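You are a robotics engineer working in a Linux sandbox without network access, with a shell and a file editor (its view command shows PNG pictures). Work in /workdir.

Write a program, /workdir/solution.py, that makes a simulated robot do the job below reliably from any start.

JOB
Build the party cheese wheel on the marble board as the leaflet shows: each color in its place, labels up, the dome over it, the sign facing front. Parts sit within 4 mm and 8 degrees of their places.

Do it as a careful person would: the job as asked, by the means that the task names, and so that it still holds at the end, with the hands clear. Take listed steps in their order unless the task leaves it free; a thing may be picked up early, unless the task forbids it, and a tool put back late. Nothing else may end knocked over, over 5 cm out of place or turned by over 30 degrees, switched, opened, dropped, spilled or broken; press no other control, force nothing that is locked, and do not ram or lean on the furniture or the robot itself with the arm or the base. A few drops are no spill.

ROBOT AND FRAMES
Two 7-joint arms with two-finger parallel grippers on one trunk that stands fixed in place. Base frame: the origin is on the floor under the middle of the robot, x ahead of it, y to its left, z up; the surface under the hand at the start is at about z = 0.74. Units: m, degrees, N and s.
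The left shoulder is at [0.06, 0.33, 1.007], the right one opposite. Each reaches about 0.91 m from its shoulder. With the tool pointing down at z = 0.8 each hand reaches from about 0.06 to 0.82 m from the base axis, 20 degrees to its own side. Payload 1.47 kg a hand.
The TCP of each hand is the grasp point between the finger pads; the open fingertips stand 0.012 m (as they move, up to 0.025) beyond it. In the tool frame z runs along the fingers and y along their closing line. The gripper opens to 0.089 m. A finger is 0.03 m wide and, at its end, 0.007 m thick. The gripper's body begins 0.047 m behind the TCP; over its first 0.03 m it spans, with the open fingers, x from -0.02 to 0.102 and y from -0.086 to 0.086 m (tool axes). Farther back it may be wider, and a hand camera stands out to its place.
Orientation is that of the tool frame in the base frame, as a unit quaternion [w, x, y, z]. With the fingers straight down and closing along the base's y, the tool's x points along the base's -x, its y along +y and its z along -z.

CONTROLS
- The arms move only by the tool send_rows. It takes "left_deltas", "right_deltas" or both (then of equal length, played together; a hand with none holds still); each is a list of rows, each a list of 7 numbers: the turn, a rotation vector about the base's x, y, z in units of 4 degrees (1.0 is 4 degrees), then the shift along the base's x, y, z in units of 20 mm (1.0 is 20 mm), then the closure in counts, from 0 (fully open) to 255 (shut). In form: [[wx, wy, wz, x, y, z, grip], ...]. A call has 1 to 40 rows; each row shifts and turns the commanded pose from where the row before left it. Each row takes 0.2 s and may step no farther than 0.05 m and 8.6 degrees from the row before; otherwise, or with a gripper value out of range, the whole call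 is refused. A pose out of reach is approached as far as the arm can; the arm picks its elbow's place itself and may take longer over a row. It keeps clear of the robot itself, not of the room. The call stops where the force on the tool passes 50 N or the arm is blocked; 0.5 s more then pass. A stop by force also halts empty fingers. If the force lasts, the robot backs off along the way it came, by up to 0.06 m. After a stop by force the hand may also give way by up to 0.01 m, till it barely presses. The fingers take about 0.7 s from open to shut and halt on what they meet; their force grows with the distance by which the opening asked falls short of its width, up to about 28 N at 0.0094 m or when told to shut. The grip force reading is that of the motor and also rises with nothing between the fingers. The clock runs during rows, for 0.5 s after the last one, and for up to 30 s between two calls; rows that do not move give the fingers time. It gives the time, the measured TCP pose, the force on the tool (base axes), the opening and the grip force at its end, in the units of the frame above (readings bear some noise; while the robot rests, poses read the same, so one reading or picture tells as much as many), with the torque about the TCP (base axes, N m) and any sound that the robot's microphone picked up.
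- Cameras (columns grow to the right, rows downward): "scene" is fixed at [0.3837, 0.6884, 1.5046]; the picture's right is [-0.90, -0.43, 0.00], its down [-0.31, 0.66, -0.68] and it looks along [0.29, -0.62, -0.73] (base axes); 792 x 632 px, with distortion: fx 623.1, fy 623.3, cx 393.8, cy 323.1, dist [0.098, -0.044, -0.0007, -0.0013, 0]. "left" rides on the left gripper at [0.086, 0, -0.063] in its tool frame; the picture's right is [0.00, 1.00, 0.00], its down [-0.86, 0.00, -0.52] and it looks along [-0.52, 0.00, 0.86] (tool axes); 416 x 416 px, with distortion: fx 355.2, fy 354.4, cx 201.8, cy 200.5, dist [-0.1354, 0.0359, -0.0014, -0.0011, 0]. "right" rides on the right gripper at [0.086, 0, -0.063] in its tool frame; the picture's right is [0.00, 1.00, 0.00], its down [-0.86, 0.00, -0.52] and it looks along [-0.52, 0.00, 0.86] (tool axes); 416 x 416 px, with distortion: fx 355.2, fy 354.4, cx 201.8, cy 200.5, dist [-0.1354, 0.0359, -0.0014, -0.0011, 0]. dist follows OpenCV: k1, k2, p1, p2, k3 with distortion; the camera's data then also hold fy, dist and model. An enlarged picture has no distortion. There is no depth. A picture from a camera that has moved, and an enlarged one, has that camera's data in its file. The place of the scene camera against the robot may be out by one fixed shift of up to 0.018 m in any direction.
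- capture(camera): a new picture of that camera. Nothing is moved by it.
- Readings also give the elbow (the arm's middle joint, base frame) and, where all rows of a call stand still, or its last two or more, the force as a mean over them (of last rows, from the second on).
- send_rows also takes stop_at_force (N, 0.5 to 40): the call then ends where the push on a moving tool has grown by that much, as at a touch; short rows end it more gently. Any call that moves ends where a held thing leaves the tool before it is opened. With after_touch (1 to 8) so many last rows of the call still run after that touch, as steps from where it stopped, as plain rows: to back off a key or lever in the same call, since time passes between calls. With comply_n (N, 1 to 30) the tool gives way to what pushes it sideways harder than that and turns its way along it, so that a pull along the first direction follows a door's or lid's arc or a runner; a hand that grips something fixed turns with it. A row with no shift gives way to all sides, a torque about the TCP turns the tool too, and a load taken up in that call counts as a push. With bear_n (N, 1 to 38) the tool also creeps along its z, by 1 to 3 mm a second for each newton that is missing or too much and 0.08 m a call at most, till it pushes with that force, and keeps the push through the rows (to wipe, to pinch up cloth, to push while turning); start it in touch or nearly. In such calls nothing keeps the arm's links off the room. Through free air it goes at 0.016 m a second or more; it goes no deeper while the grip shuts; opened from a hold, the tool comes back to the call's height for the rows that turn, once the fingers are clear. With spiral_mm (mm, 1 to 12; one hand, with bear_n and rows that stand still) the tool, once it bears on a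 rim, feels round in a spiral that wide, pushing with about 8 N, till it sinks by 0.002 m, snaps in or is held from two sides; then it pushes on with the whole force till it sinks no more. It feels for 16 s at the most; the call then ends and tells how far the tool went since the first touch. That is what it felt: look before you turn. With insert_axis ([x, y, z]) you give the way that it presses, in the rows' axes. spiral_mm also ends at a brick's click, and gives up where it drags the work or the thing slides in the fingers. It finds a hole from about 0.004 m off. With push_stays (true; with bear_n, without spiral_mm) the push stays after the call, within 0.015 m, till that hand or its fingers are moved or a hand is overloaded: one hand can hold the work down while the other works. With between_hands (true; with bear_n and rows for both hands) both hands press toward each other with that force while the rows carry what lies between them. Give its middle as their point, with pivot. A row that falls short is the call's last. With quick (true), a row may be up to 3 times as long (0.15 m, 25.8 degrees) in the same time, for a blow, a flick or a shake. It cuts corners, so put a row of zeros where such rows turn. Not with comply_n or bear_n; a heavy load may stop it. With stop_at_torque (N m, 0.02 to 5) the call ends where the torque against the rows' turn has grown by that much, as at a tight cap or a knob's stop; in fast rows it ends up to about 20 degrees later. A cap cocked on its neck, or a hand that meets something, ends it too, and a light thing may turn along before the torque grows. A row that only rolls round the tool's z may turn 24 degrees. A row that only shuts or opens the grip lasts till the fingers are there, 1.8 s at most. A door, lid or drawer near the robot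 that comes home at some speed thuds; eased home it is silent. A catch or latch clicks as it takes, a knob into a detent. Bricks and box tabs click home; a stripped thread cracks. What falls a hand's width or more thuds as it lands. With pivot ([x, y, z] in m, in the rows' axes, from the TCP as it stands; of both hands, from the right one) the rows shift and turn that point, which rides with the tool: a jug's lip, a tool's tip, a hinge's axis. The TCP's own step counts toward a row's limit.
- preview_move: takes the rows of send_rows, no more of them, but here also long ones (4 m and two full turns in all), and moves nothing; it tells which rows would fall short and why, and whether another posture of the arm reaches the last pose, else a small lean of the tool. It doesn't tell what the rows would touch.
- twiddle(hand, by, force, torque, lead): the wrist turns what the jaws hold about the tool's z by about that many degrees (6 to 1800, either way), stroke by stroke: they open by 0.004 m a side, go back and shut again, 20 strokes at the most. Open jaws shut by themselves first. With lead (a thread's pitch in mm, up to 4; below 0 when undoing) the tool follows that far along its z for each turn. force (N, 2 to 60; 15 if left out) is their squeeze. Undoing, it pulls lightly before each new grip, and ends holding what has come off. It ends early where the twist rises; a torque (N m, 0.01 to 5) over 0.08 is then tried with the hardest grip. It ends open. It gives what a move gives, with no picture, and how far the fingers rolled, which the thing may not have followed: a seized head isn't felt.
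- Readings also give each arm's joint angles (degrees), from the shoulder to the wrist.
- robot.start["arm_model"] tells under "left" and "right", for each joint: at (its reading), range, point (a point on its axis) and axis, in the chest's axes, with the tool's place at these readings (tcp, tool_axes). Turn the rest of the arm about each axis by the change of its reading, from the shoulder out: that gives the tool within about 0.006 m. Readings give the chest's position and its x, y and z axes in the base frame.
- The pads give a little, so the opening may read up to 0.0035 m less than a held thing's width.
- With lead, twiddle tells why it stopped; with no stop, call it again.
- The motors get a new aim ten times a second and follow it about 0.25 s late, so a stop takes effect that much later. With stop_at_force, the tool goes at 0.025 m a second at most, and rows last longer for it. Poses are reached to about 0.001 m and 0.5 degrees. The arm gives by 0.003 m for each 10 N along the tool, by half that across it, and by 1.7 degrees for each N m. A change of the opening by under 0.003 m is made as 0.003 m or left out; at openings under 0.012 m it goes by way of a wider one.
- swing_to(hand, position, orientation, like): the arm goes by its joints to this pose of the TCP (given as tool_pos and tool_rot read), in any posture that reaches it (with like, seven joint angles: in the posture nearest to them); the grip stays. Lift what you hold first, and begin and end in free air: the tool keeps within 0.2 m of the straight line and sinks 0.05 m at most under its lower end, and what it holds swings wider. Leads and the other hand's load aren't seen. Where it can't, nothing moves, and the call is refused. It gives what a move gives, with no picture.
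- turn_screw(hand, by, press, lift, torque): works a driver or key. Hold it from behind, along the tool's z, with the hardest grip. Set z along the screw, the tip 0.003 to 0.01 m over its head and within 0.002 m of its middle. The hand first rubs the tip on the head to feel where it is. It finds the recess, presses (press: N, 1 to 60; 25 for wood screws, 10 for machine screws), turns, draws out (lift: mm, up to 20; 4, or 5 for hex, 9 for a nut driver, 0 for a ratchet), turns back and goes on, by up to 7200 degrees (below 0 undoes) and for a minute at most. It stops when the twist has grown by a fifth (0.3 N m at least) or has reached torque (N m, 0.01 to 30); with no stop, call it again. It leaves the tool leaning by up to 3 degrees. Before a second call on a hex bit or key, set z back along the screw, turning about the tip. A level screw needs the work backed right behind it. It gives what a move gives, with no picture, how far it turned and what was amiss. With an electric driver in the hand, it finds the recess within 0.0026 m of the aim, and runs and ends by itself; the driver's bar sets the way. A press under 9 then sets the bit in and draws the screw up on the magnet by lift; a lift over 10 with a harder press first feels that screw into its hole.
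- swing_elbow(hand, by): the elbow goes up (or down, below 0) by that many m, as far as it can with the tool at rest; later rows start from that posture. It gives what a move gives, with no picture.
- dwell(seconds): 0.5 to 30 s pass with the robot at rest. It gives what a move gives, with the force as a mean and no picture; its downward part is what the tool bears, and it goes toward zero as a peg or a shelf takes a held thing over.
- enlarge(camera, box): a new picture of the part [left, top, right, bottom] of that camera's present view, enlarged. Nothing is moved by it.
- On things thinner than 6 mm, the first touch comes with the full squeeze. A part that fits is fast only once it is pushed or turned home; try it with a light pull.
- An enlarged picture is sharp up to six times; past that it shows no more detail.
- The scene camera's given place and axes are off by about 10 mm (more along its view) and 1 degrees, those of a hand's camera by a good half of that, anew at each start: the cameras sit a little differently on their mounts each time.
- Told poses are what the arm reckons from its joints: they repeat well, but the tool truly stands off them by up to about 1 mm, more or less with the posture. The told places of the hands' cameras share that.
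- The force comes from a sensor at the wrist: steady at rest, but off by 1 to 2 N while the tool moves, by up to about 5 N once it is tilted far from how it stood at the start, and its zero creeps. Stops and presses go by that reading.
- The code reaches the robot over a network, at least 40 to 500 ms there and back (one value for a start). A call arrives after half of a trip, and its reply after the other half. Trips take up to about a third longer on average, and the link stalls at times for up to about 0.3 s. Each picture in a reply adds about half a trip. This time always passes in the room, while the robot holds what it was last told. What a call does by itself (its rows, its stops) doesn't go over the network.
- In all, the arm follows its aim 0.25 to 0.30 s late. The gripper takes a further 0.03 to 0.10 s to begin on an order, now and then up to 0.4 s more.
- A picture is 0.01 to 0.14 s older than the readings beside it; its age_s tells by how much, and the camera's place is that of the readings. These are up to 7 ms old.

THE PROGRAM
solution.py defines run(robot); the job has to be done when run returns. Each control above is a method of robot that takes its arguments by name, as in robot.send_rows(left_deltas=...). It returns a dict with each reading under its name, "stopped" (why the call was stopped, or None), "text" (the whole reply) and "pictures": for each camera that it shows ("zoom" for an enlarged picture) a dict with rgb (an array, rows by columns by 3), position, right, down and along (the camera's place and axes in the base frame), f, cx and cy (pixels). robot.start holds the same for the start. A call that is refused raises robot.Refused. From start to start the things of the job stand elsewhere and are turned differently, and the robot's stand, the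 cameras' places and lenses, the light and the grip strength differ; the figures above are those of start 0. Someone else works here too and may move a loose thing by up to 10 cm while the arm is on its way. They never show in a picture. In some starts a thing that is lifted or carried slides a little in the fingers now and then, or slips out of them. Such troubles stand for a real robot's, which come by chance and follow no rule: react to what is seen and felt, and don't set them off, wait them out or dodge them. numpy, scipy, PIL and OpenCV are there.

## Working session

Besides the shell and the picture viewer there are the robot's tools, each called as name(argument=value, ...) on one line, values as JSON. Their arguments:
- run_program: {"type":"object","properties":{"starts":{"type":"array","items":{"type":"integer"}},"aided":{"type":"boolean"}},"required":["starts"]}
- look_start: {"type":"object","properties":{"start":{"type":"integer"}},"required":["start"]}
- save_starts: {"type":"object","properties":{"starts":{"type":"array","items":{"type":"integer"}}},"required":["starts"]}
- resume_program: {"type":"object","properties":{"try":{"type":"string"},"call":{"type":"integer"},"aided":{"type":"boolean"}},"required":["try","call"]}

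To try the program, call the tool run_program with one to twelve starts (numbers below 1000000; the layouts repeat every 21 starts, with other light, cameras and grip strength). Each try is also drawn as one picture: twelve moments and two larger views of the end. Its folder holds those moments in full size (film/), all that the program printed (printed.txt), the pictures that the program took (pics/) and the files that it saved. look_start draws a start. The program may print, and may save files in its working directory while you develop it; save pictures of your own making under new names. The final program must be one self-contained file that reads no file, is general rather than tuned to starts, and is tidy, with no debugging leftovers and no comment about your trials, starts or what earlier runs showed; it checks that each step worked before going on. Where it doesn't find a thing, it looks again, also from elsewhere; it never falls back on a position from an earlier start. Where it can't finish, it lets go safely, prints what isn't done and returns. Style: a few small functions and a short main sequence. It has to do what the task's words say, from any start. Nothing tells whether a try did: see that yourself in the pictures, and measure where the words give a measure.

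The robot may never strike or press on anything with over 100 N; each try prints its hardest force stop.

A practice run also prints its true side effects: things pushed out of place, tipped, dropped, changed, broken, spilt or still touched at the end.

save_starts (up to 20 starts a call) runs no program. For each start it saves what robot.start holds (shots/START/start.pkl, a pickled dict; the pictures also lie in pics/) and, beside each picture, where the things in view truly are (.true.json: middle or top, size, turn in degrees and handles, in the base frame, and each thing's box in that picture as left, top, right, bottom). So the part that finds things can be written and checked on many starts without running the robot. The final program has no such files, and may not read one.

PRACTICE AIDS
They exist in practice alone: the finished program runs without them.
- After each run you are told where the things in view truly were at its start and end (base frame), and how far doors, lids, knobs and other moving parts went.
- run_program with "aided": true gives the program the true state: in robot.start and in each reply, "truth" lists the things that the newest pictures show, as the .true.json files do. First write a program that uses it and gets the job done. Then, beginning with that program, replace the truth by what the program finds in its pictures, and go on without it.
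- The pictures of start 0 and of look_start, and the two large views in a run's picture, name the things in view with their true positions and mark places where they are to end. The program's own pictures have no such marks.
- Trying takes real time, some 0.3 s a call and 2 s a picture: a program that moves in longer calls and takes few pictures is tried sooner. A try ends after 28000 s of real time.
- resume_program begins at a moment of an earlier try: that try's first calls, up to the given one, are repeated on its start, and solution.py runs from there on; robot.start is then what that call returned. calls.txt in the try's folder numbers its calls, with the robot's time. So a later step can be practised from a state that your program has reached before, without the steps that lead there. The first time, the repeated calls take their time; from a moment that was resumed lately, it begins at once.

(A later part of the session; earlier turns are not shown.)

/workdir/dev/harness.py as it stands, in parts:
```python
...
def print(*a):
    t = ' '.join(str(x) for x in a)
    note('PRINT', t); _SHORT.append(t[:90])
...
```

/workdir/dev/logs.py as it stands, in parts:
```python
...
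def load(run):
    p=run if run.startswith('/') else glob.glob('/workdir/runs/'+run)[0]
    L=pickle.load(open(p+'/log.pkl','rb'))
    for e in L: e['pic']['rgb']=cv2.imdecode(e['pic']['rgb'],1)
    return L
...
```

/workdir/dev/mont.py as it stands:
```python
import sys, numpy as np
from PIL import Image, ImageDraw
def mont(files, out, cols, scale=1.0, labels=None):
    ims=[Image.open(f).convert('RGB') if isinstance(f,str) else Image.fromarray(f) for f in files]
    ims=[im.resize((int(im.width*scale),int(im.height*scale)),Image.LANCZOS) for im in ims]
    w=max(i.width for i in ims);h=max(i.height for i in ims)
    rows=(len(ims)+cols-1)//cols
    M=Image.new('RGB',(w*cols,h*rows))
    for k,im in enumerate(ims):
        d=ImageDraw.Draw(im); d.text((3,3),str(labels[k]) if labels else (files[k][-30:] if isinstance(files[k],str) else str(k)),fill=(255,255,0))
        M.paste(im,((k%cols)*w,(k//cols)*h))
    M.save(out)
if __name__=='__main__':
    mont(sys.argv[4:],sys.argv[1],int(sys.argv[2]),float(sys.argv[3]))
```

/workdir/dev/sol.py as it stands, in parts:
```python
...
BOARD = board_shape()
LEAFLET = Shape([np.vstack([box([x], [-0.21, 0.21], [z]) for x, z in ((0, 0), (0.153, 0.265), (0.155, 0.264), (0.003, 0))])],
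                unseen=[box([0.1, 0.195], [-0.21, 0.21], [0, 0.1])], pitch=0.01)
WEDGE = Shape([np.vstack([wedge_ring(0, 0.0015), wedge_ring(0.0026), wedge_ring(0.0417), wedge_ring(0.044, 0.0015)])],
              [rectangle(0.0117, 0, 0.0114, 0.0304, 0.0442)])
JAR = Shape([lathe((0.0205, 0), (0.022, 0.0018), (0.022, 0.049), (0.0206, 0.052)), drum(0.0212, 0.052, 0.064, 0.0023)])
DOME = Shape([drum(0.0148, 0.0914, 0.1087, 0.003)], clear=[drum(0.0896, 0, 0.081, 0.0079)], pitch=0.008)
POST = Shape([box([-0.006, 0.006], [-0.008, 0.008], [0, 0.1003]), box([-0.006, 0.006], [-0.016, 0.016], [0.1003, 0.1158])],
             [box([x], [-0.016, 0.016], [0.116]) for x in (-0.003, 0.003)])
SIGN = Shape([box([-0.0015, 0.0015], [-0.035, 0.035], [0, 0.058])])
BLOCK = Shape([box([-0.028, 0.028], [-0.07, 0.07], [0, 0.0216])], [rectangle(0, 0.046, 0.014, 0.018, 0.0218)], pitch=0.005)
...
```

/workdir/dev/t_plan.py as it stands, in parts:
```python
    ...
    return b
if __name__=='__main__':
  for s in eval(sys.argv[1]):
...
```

View /workdir/dev/m1.png

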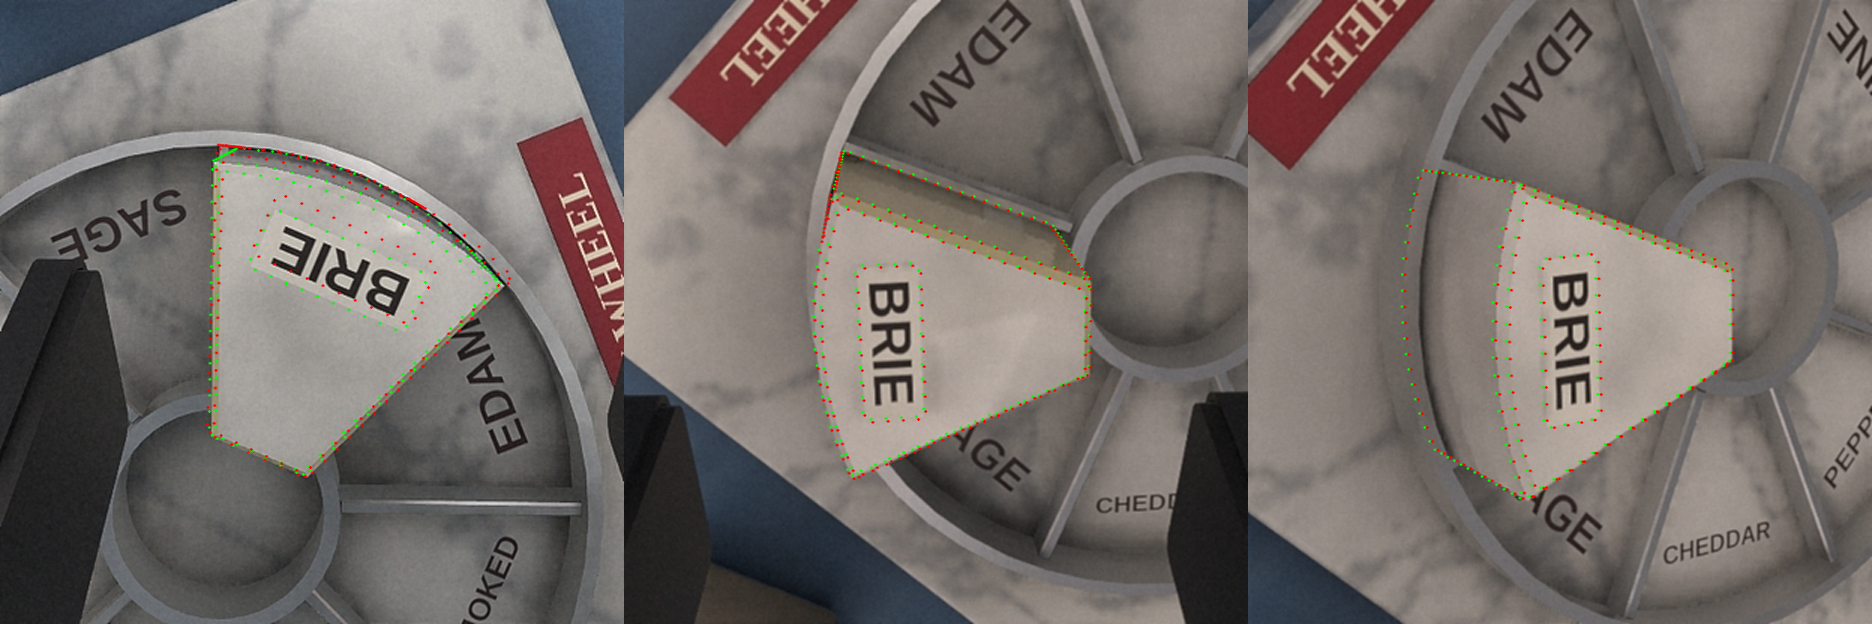

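```bash
cd /workdir/dev && cat > t_rum.py <<'E'
from logs import *
import sol,sys,time,copy; sol.QUIET=True
from scipy.ndimage import gaussian_filter
SH=dict(WEDGE=WEDGE,JAR=JAR,DOME=DOME,POST=POST,SIGN=SIGN,BLOCK=BLOCK,BOARD=BOARD,LEAFLET=LEAFLET)
def cases(pattern='020*'):
    for p in sorted(glob.glob('/workdir/runs/'+pattern)):
        L=load(p)
        for tag,g in itertools.groupby(enumerate(L),lambda x:x[1]['tag']):
            g=list(g)
            if not tag: continue
            E=[e for i,e in g[1:]]
            known=[(SH[s],q) for n,s,q in E[0]['things'] if n!='keepout']
            t=[t for e in E for t in e['truth'] if tag in t['name'] and not(tag=='sign' and 'wheel' not in t['name'])]
            yield p[-7:],tag,E,known,(t[-1] if t else None)
if __name__=='__main__':
    ims=[]
    for run,tag,E,known,t in cases():
        print(run,tag,len(E),E[0]['target'].round(3),t and (t['centre'],t['tilt']))
        im=E[0]['pic']['rgb'].copy(); cv2.putText(im,f'{len(ims)} {tag}',(5,25),0,.9,(255,255,0),2); ims.append(cv2.resize(im,(250,250),interpolation=cv2.INTER_AREA))
    while len(ims)%8: ims.append(ims[0]*0)
    cv2.imwrite('m1.png',np.vstack([np.hstack(ims[k:k+8]) for k in range(0,len(ims),8)])[...,::-1])
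E
python3 t_rum.py
```

```text
_start1 wine 5 [0.598 0.097 0.775] ([0.552, 0.158, 0.762], 180)
_start1 brie 5 [0.682 0.101 0.775] ([0.661, 0.179, 0.759], 90)
_start1 pepper 5 [0.627 0.017 0.775] ([0.618, 0.037, 0.791], 18)
_start1 jar 5 [ 0.555 -0.067  0.775] ([0.478, -0.091, 0.762], 90)
_start1 post 5 [ 0.65  -0.079  0.775] ([0.732, -0.125, 0.753], 85)
_start1 sign 4 [ 0.849 -0.338  0.775] ([0.866, -0.329, 0.763], 90)
start10 sage 5 [ 0.517 -0.12   0.775] ([0.508, -0.13, 0.782], 0)
start10 post 5 [0.497 0.032 0.775] ([0.526, 0.088, 0.746], 90)
start10 sign 5 [ 0.718 -0.413  0.775] ([0.779, -0.435, 0.741], 90)
start14 pepper 5 [ 0.563 -0.128  0.775] ([0.558, -0.116, 0.782], 0)
start14 brie 5 [0.545 0.046 0.775] ([0.604, 0.103, 0.766], 90)
start14 smoked 5 [ 0.656 -0.146  0.775] ([0.635, -0.19, 0.759], 90)
start14 post 5 [0.66  0.065 0.775] ([0.715, 0.057, 0.766], 90)
start14 sign 4 [ 0.79  -0.399  0.775] ([0.813, -0.412, 0.759], 129)
start17 edam 5 [0.615 0.122 0.775] ([0.631, 0.154, 0.759], 90)
start17 sage 5 [0.574 0.005 0.775] ([0.564, 0.004, 0.792], 11)
start17 jar 5 [0.52  0.089 0.775] ([0.509, 0.101, 0.792], 0)
start17 post 5 [ 0.607 -0.071  0.775] ([0.65, -0.116, 0.763], 108)
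start17 sign 5 [ 0.691 -0.334  0.775] ([0.776, -0.334, 0.741], 90)
_start3 edam 5 [0.619 0.109 0.775] ([0.651, 0.164, 0.759], 90)
_start3 swiss 5 [0.533 0.086 0.775] ([0.494, 0.096, 0.782], 0)
_start3 pepper 5 [ 0.477 -0.071  0.775] ([0.51, -0.073, 0.782], 0)
_start3 jar 5 [ 0.623 -0.086  0.775] ([0.634, -0.161, 0.762], 90)
_start3 post 5 [0.567 0.005 0.775] ([0.586, 0.011, 0.78], 90)
_start7 cheddar 5 [ 0.648 -0.107  0.775] ([0.647, -0.142, 0.759], 90)
_start7 sage 5 [0.629 0.077 0.775] ([0.653, 0.133, 0.767], 127)
_start7 post 5 [0.49  0.108 0.775] ([0.501, 0.098, 0.766], 90)
_start7 sign 4 [ 0.775 -0.373  0.775] ([0.819, -0.342, 0.741], 90)
```

View /workdir/dev/m1.png

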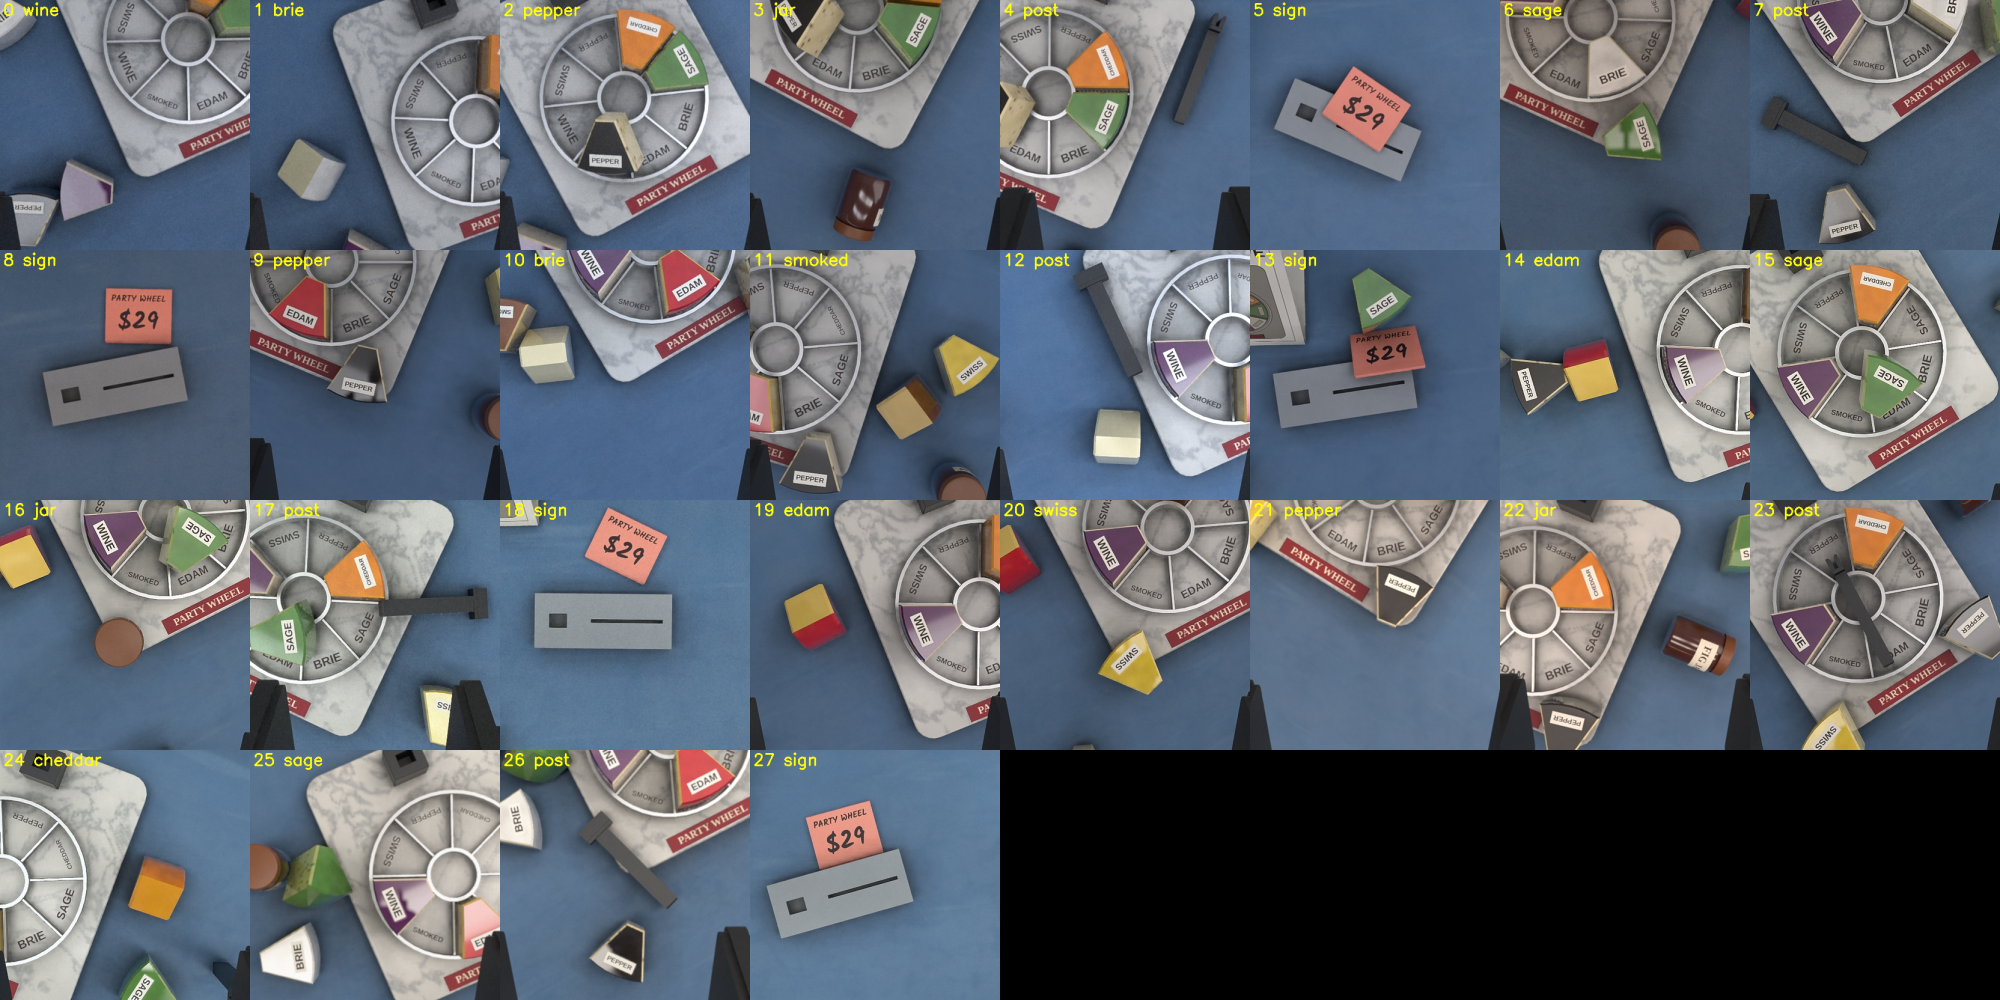

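```bash
cd /workdir; ls; ls src dev; wc -l src/*; cat src/1_geometry.py src/2_vision.py
```

```text
dev
pics
runs
shots
solution.py
src
start0
dev:
ba.py
ba2.py
ba_mounts.pkl
ba_mounts2.pkl
ba_runs.txt
base.py
build.sh
cal1.py
cal2.py
cal3.npy
cal3b.npy
collect.py
dims.py
e1.py
e2.py
e3.py
e4.py
ed.py
geo.py
harness.py
inj1.py
inj2.py
inject.py
logs.py
m1.png
m2.png
m3.png
mont.py
notes.py
o1.py
o2.py
o3.py
o4.py
o5.py
o6.py
o7.py
o8.py
o9.py
ortho0.py
sol.py
src_013
src_015
src_017
t_cal.py
t_cal2.py
t_check.py
t_fall.py
t_fk.py
t_hand.py
t_hand2.py
t_hand3.py
t_ident.py
t_last.py
t_plan.py
t_q.py
t_rum.py
t_show.py
t_sim.py
t_st.py
t_survey.py
t_tint.py
t_tint2.py
t_tint3.py
t_tint4.py
t_tmp.py
tints.pkl
v1.py
v2.py

src:
1_geometry.py
2_vision.py
3_arm.py
4_bench.py
5_survey.py
6_plan.py
7_handling.py
  190 src/1_geometry.py
  205 src/2_vision.py
  239 src/3_arm.py
  124 src/4_bench.py
  362 src/5_survey.py
  137 src/6_plan.py
  262 src/7_handling.py
 1519 total
"""Build the party cheese wheel on the marble board, in the order of the leaflet.

Every thing is known by its shape. The hand cameras are calibrated on the board, the shapes are
found in their pictures, and each part is looked at again before it is gripped, while it is held
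and after it is let go. Poses are 4 x 4 matrices in the base frame; units are m and degrees.
"""
import contextlib
import functools
import itertools
from dataclasses import dataclass, field

import cv2
import numpy as np
from numpy.linalg import inv, norm
from scipy.optimize import least_squares, linear_sum_assignment
from scipy.spatial import ConvexHull
from scipy.spatial.transform import Rotation

TABLE = 0.74
UP = np.array([0.0, 0.0, 1.0])


class Trouble(Exception):
    """A step did not work out, and has to be looked at anew."""


class NoGrip(Trouble):
    """There is no grip that takes a thing where it has to go."""


class GiveUp(Exception):
    """The job cannot be finished."""


# ---------------------------------------------------------------- poses

def frame(shift=(0, 0, 0), turn=(0, 0, 0)):
    pose = np.eye(4)
    pose[:3, :3] = Rotation.from_rotvec(np.asarray(turn, float), degrees=True).as_matrix()
    pose[:3, 3] = shift
    return pose


def level(x=0.0, y=0.0, z=0.0, yaw=0.0):
    c, s = np.cos(np.radians(yaw)), np.sin(np.radians(yaw))
    return np.array([[c, -s, 0, x], [s, c, 0, y], [0, 0, 1, z], [0, 0, 0, 1.0]])


def moved(pose, shift):
    return level(*shift) @ pose


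def apply(pose, points):
    return points @ pose[:3, :3].T + pose[:3, 3]


def turn_between(a, b):
    """The rotation vector, in base axes, that turns pose a into pose b."""
    return Rotation.from_matrix(b[:3, :3] @ a[:3, :3].T).as_rotvec(degrees=True)


def gap(a, b):
    return norm(b[:3, 3] - a[:3, 3]), norm(turn_between(a, b))


def heading(pose):
    return np.degrees(np.arctan2(-pose[0, 1], pose[1, 1]))


def wrap(angle):
    return (angle + 180) % 360 - 180


def unit(vectors):
    return vectors / np.maximum(norm(vectors, axis=-1, keepdims=True), 1e-12)


# ---------------------------------------------------------------- shapes

def box(xs, ys, zs):
    return np.array(list(itertools.product(xs, ys, zs)), float)


def flat(outline, z):
    return np.column_stack([outline, np.full(len(outline), z)])


def rectangle(x, y, length, width, z):
    return flat([x, y] + np.array([[-1, -1], [1, -1], [1, 1], [-1, 1], [-1, -1]]) * [length / 2, width / 2], z)


def arc(radius, z, half=180.0, steps=32):
    angles = np.radians(np.linspace(-half, half, steps + 1))
    return flat(radius * np.column_stack([np.cos(angles), np.sin(angles)]), z)


def lathe(*profile):
    return np.vstack([arc(radius, z)[1:] for radius, z in profile])


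def drum(radius, bottom, top, rounding):
    shoulder = np.radians([0, 22.5, 45, 67.5, 90])
    return lathe((radius, bottom), *zip(radius - rounding * (1 - np.cos(shoulder)), top - rounding * (1 - np.sin(shoulder))))


def hull_edges(corners):
    """The edges of a convex solid: both ends, and the normals of the two faces that meet there."""
    hull = ConvexHull(corners)
    normals = hull.equations[:, :3]
    for i, others in enumerate(hull.neighbors):
        for k, j in enumerate(others):
            if j > i and normals[i] @ normals[j] < 0.9995:
                yield *corners[np.delete(hull.simplices[i], k)], normals[i], normals[j]


def hull_planes(corners):
    return np.unique(ConvexHull(corners).equations.round(6), axis=0)


def sample_edges(edges, pitch):
    """Points along the edges, and the index of the edge that each lies on."""
    counts = [max(1, round(norm(edge[1] - edge[0]) / pitch)) for edge in edges]
    points = [a + np.outer((np.arange(n) + 0.5) / n, b - a) for (a, b, *_), n in zip(edges, counts)]
    return np.vstack(points), np.repeat(np.arange(len(edges)), counts)


class Shape:
    """Convex solids with lines marked on their tops. Clear solids hide nothing; unseen ones only take up room."""

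    def __init__(self, solids, marks=(), clear=(), unseen=(), pitch=0.003):
        edges = [edge for solid in (*solids, *clear) for edge in hull_edges(solid)]
        lines = [(a, b, UP, UP) for mark in marks for a, b in zip(mark, mark[1:])]
        self.points, index = sample_edges(edges + lines, pitch)
        table = np.array(edges + lines)[index]
        self.tangents = unit(table[:, 1] - table[:, 0])
        self.normals = table[:, 2:]
        self.sharp = (index >= len(edges)) | ((table[:, 2] * table[:, 3]).sum(1) < 0.87)
        self.opaque = [hull_planes(solid) for solid in solids]
        self.bulk = self.opaque + [hull_planes(solid) for solid in (*clear, *unseen)]
        self.corners = np.vstack([*solids, *clear, *unseen])
        skin = np.vstack([self.corners, sample_edges(edges, 0.008)[0]])
        self.skin = skin[np.unique((skin / 0.004).round(), axis=0, return_index=True)[1]]
        seen = np.vstack([*solids, *clear])
        self.middle = (seen.min(0) + seen.max(0)) / 2
        self.girth = np.sort(np.ptp(seen, axis=0))[0]
        self.radius = norm(seen - self.middle, axis=1).max()
        self.span = norm(self.corners - self.middle, axis=1).max()

    def distance(self, pose, points):
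        """How far the points are from the shape, at the least; below zero inside it."""
        local = apply(inv(pose), points)
        far = norm(local - self.middle, axis=1) - self.span
        near = far < 0.05
        if near.any():
            far[near] = np.min([(local[near] @ p[:, :3].T + p[:, 3]).max(1) for p in self.bulk], axis=0)
        return far


def wedge_ring(z, inset=0.0):
    rind = arc(0.0799 - inset, z, np.degrees(np.arcsin((0.0286 - 1.3 * inset) / (0.0799 - inset))), 6)
    return np.vstack([rind, box([0.0281 + inset], np.array([-1, 1]) * (0.0095 - 0.67 * inset), [z])]) - [WEDGE_RADIUS, 0, 0]


def board_shape():
    """The board's origin lies under the middle of the wheel, with x toward the socket."""
    def slab(bottom, top):
        return np.vstack([apply(level(0.018 + 0.11 * x, 0.085 * y, 0, np.degrees(np.arctan2(y, x))), arc(0.0199, z, 45, 4))
                          for x, y, z in box([-1, 1], [-1, 1], [bottom, top])])

    spokes = [apply(level(yaw=22.5 + 45 * k), box([0.031, 0.078], [y], [0.0277])) for k in range(8) for y in (-0.0012, 0.0012)]
    rings = [arc(0.0845, 0.032, steps=64), arc(0.081, 0.032, steps=64), arc(0.0271, 0.032), arc(0.0232, 0.032)]
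    return Shape([slab(0.0015, 0.019), box([SOCKET - 0.0158, SOCKET + 0.0158], [-0.0178, 0.0178], [0.02, 0.0458])],
                 [rectangle(SOCKET, 0, 0.0124, 0.016, 0.046), rectangle(-0.101, 0, 0.0158, 0.1, 0.0201), *spokes, *rings],
                 unseen=[slab(0, 0.02), lathe((0.085, 0.02), (0.085, 0.032))], pitch=0.005)


WEDGE_RADIUS, SOCKET = 0.054, 0.122
BOARD = board_shape()
LEAFLET = Shape([np.vstack([box([x], [-0.21, 0.21], [z]) for x, z in ((0, 0), (0.153, 0.265), (0.155, 0.264), (0.003, 0))])],
                unseen=[box([0.1, 0.195], [-0.21, 0.21], [0, 0.1])], pitch=0.01)
WEDGE = Shape([np.vstack([wedge_ring(0, 0.0015), wedge_ring(0.0026), wedge_ring(0.0417), wedge_ring(0.044, 0.0015)])],
              [rectangle(0.0117, 0, 0.0114, 0.0304, 0.0442)])
JAR = Shape([lathe((0.0205, 0), (0.022, 0.0018), (0.022, 0.049), (0.0206, 0.052)), drum(0.0212, 0.052, 0.064, 0.0023)])
DOME = Shape([drum(0.0148, 0.0914, 0.1087, 0.003)], clear=[drum(0.0896, 0, 0.081, 0.0079)], pitch=0.008)
POST = Shape([box([-0.006, 0.006], [-0.008, 0.008], [0, 0.1003]), box([-0.006, 0.006], [-0.016, 0.016], [0.1003, 0.1158])],
             [box([x], [-0.016, 0.016], [0.116]) for x in (-0.003, 0.003)])
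SIGN = Shape([box([-0.0015, 0.0015], [-0.035, 0.035], [0, 0.058])])
BLOCK = Shape([box([-0.028, 0.028], [-0.07, 0.07], [0, 0.0216])], [rectangle(0, 0.046, 0.014, 0.018, 0.0218)], pitch=0.005)
SIGN_IN_BLOCK = level(0.0006, -0.024, 0.010)
SIGN_IN_POST = level(z=0.104)


# ---------------------------------------------------------------- pictures

# How far a fit may shift (m) and turn (degrees) a shape along and about x, y and z.
ON_TABLE = (0.02, 0.02, 0.0002, 0.1, 0.1, 20)
ANY_WAY = (0.01, 0.01, 0.01, 5, 5, 10)
SEATED = (0.005, 0.005, 0.003, 3, 3, 5)
IN_SLOT = (0.005, 0.005, 0.0003, 0.3, 4, 3)
IN_HAND = (0.005, 0.0008, 0.005, 1, 8, 1.5)


def hidden(points, eye, solids, swell):
    """Which points the solids, grown by swell, hide from the eye."""
    result = np.zeros(len(points), bool)
    for planes in solids:
        height = points @ planes[:, :3].T + planes[:, 3] - swell
        slope = (eye - points) @ planes[:, :3].T
        crossing = -height / np.where(np.abs(slope) < 1e-12, 1e-12, slope)
        result |= np.where(slope < 0, crossing, 0).max(1).clip(0) < np.where(slope >= 0, crossing, 1).min(1).clip(max=1)
    return result


class View:
    """An undistorted picture, the told and the true place of its camera, and what is known to block its sight."""

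    def __init__(self, picture, told, mount, screens):
        self.told, self.pose = told, told @ mount
        self.eye = self.pose[:3, 3]
        self.f, self.centre = picture["f"], np.array([picture["cx"], picture["cy"]])
        self.rgb = cv2.GaussianBlur(picture["rgb"].astype(np.float32), (0, 0), 0.8)
        self.size = np.array(self.rgb.shape[1::-1])
        self.screens = list(screens)
        self.tone = np.sqrt(self.rgb / max(self.rgb.mean(), 40.0) + 0.03)
        self.edges = self._edge_map()
        self.solid = self._not_table()

    def _edge_map(self):
        """Edge strength from 0 to 1, with twice the edge's direction as its phase."""
        tone = cv2.GaussianBlur(self.tone, (0, 0), 0.7)
        slope = (cv2.Sobel(tone, cv2.CV_32F, 1, 0) + 1j * cv2.Sobel(tone, cv2.CV_32F, 0, 1)) / 8
        doubled = (slope ** 2).sum(2)
        return doubled / (np.abs(doubled) + 0.012 ** 2)

    def _not_table(self):
        """From 0 on the blue table top to 1 on everything else."""
        red, green, blue = np.moveaxis(self.rgb + 4, 2, 0)
        blueness = np.minimum((green - red) / (green + red), (blue - green) / (blue + green))
        table = (blueness > 0.05) & (green > 35)
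        if table.mean() < 0.02:
            return np.ones_like(green)
        pale = (0.7 - blueness / np.median(blueness[table])) / 0.3
        dark = (0.65 - green / np.median(green[table])) / 0.15
        return np.maximum(pale, dark).clip(0, 1)

    def project(self, points):
        local = (points - self.eye) @ self.pose[:3, :3]
        return self.f * local[..., :2] / np.maximum(local[..., 2:], 1e-3) + self.centre

    def ground(self, pixels, z):
        rays = flat((pixels - self.centre) / self.f, 1) @ self.pose[:3, :3].T
        return self.eye + rays * (z - self.eye[2]) / np.minimum(rays[:, 2:], -0.05)

    def metres_per_pixel(self, points):
        return np.maximum((points - self.eye) @ self.pose[:3, 2], 0.01) / self.f

    def sees(self, points):
        pixels = self.project(points)
        seen = ((pixels > 2) & (pixels < self.size - 3)).all(1)
        for shape, pose in self.screens:
            eye, local = apply(inv(pose), self.eye), apply(inv(pose), points)
            near = seen & (norm(np.cross(unit(local - eye), shape.middle - eye), axis=1) < shape.radius + 0.002)
            if near.any():
                seen[near] = ~hidden(local[near], eye, shape.opaque, 0.0008)
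        return seen

    def at(self, image, pixels):
        x, y = np.moveaxis(np.clip(pixels + 0.5, 0, self.size - 1).astype(int), -1, 0)
        return image[y, x]

    def outline(self, shape, pose):
        """The shape's edge points in sight: places, pixels, outward normals, which of them lie on
        its silhouette, and what share they are of those that face the camera."""
        eye = apply(inv(pose), self.eye)
        facing = np.einsum("nkj,nj->nk", shape.normals, eye - shape.points) > 0
        rim = facing[:, 0] != facing[:, 1]
        index = np.flatnonzero(rim | (facing[:, 0] & shape.sharp))
        index = index[~hidden(shape.points[index], eye, shape.opaque, -1e-4)]
        seen = self.sees(apply(pose, shape.points[index]))
        index = index[seen]
        points = apply(pose, shape.points[index])
        pixels = self.project(points)
        along = unit(self.project(points + 1e-4 * shape.tangents[index] @ pose[:3, :3].T) - pixels)
        outward = self.project(points + 1e-4 * shape.normals[index].sum(1) @ pose[:3, :3].T) - pixels
        normals = along[:, ::-1] * [1, -1]
        normals[(normals * outward).sum(1) < 0] *= -1
        return points, pixels, normals, rim[index], seen.sum() / max(len(seen), 1)

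    def seek_edges(self, pixels, normals, window):
        """For each pixel, how far along its normal the likeliest edge lies, and how clear it is."""
        steps = np.arange(-np.ceil(window) - 1, np.ceil(window) + 1.1, 0.5)
        profile = 0
        for side in (-1.2, 0, 1.2):
            line = (pixels + side * normals[:, ::-1] * [1, -1])[:, None] + steps[:, None] * normals[:, None]
            profile += cv2.remap(self.tone, line.astype(np.float32), None, cv2.INTER_LINEAR, borderMode=cv2.BORDER_REPLICATE) / 3
        slope = norm(profile[:, 2:] - profile[:, :-2], axis=2)
        before, here, after, steps = slope[:, :-2], slope[:, 1:-1], slope[:, 2:], steps[2:-2]
        merit = ((here >= before) & (here > after)) * np.sqrt(here) * np.exp(-(steps / window) ** 2)
        best = np.arange(len(pixels)), merit.argmax(1)
        fine = (before - after)[best] / np.minimum((before - 2 * here + after)[best], -1e-9) / 4
        return steps[best[1]] + fine.clip(-0.5, 0.5), (merit[best] > 0) * (here[best] / 0.02).clip(0, 1) ** 2


def rate(view, shape, pose, on_table=False, shifts=np.zeros((1, 2))):
    """How well the picture shows the shape there, up to 1, for each shift in pixels."""
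    points, pixels, normals, rim, share = view.outline(shape, pose)
    if rim.sum() < 12 or share < (0.7 if on_table else 0.25 * (len(points) < 60)):
        return np.zeros(len(shifts))
    places = pixels + shifts[:, None]
    score = (view.at(view.edges, places) * (normals @ [1, -1j]) ** 2).real.mean(1)
    step = normals[rim] * np.maximum(0.0014 / view.metres_per_pixel(points[rim]), 1.5)[:, None]
    inside, outside = places[:, rim] - step, places[:, rim] + 2 * step
    if on_table and shape is not DOME:
        score = (score + (view.at(view.solid, inside) - view.at(view.solid, outside)).mean(1)) / 2
    if shape is SIGN:
        red, green, _ = np.moveaxis(view.at(view.rgb, inside), 2, 0)
        score *= (1.5 * (red > 1.2 * green).mean(1)).clip(0, 1)
    return score


def fit(views, shape, pose, slack, window=0.005, axes=np.eye(4)):
    """Move the shape, as far as the slack about the given axes allows, till its edges lie on those seen."""
    pivot = moved(axes, apply(pose, shape.middle) - axes[:3, 3])
    scale = np.r_[slack[:3], np.radians(slack[3:])]
    total = np.zeros(6)
    for reach in np.geomspace(window, 0.0008, 6):
        rows = []
        for view in views:
            points, pixels, normals, _, _ = view.outline(shape, pose)
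            if len(points) < 12:
                continue
            size = view.metres_per_pixel(points)
            offsets, clear = view.seek_edges(pixels, normals, max(2.0, reach / size.mean()))
            ray = -(normals * (pixels - view.centre)).sum(1) / view.f
            push = np.column_stack([normals, ray]) @ view.pose[:3, :3].T @ pivot[:3, :3]
            noise = np.maximum(max(reach / 4, 0.0002), 0.4 * size)
            rows.append(np.column_stack([push / noise[:, None], np.cross(apply(inv(pivot), points), push) / noise[:, None],
                                         offsets * size / noise, clear * min(1, 40 / len(points))]))
        if not rows:
            break
        jacobian, errors, trust = np.split(np.vstack(rows), [6, 7], axis=1)
        jacobian, step = jacobian * scale, np.zeros(6)
        for _ in range(6):
            weights = trust[:, 0] / (1 + (errors[:, 0] - jacobian @ step) ** 2 / 2)
            step = np.linalg.solve(jacobian.T * weights @ jacobian + np.eye(6), jacobian.T @ (weights * errors[:, 0]) - total)
        total += step
        pose = pivot @ frame(step[:3] * scale[:3], step[3:] * slack[3:]) @ inv(pivot) @ pose
    return pose


def best_of(views, shape, poses, on_table=False):
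    """The highest score that any of the poses gets, and that pose."""
    scores = [np.mean([rate(view, shape, pose, on_table)[0] for view in views] or [0]) for pose in poses]
    return max(scores), poses[np.argmax(scores)]


def search(view, shape, poses, reach, slack=ON_TABLE, on_table=False, axes=np.eye(4)):
    """The best fit, and its score, of the shape at any of the poses, shifted level by up to reach."""
    middle = apply(poses[0], shape.middle)
    grid = flat(box(*[np.linspace(-reach, reach, 19)] * 2, [0])[:, :2], 0)
    shifts = view.project(middle + grid) - view.project(middle)
    scores = np.array([rate(view, shape, pose, on_table, shifts) for pose in poses])
    fits = [fit([view], shape, moved(poses[k], grid[scores[k].argmax()]), slack, max(0.004, reach / 5), axes)
            for k in np.argsort(-scores.max(1))[:3]]
    return best_of([view], shape, fits, on_table)


def spun(shape, rest, point, count):
    """The shape in a resting pose, with its middle over the point, turned every way."""
    middle = apply(rest, shape.middle)
    return [level(*point[:2], 0, yaw) @ moved(rest, [-middle[0], -middle[1], 0]) for yaw in np.arange(count) * 360 / count]


def blobs(view):
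    """The pixels in the middle of whatever stands on the table, thickest first, with their thickness."""
    count, labels, stats, _ = cv2.connectedComponentsWithStats((view.solid < 0.5).astype(np.uint8))
    large = [k for k in range(1, count) if stats[k, cv2.CC_STAT_AREA] > 0.02 * labels.size]
    if not large:
        return
    top = np.zeros(labels.shape, np.uint8)
    cv2.fillConvexPoly(top, cv2.convexHull(cv2.findNonZero(np.isin(labels, large).astype(np.uint8))), 1)
    filled = cv2.morphologyEx((view.solid >= 0.5).astype(np.uint8), cv2.MORPH_CLOSE, np.ones((5, 5)))
    depth = cv2.distanceTransform(np.pad(top & filled, 1), cv2.DIST_L2, 5)[1:-1, 1:-1]
    ridge = np.where(depth >= cv2.dilate(depth, np.ones((3, 3))) - 0.5, depth, 0)
    while ridge.max() > 1.5:
        pixel = np.array(np.unravel_index(ridge.argmax(), ridge.shape)[::-1])
        size = view.metres_per_pixel(view.ground(pixel[None], TABLE + 0.03))[0]
        yield pixel, 2 * ridge.max() * size
        cv2.circle(ridge, pixel.tolist(), int(max(0.018 / size, 0.8 * ridge.max())), 0, -1)


def colours(view, pose, points):
    """The colours at those of a thing's points that are in sight."""
    points = apply(pose, points)
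    return view.at(view.rgb, view.project(points[view.sees(points)]))
```

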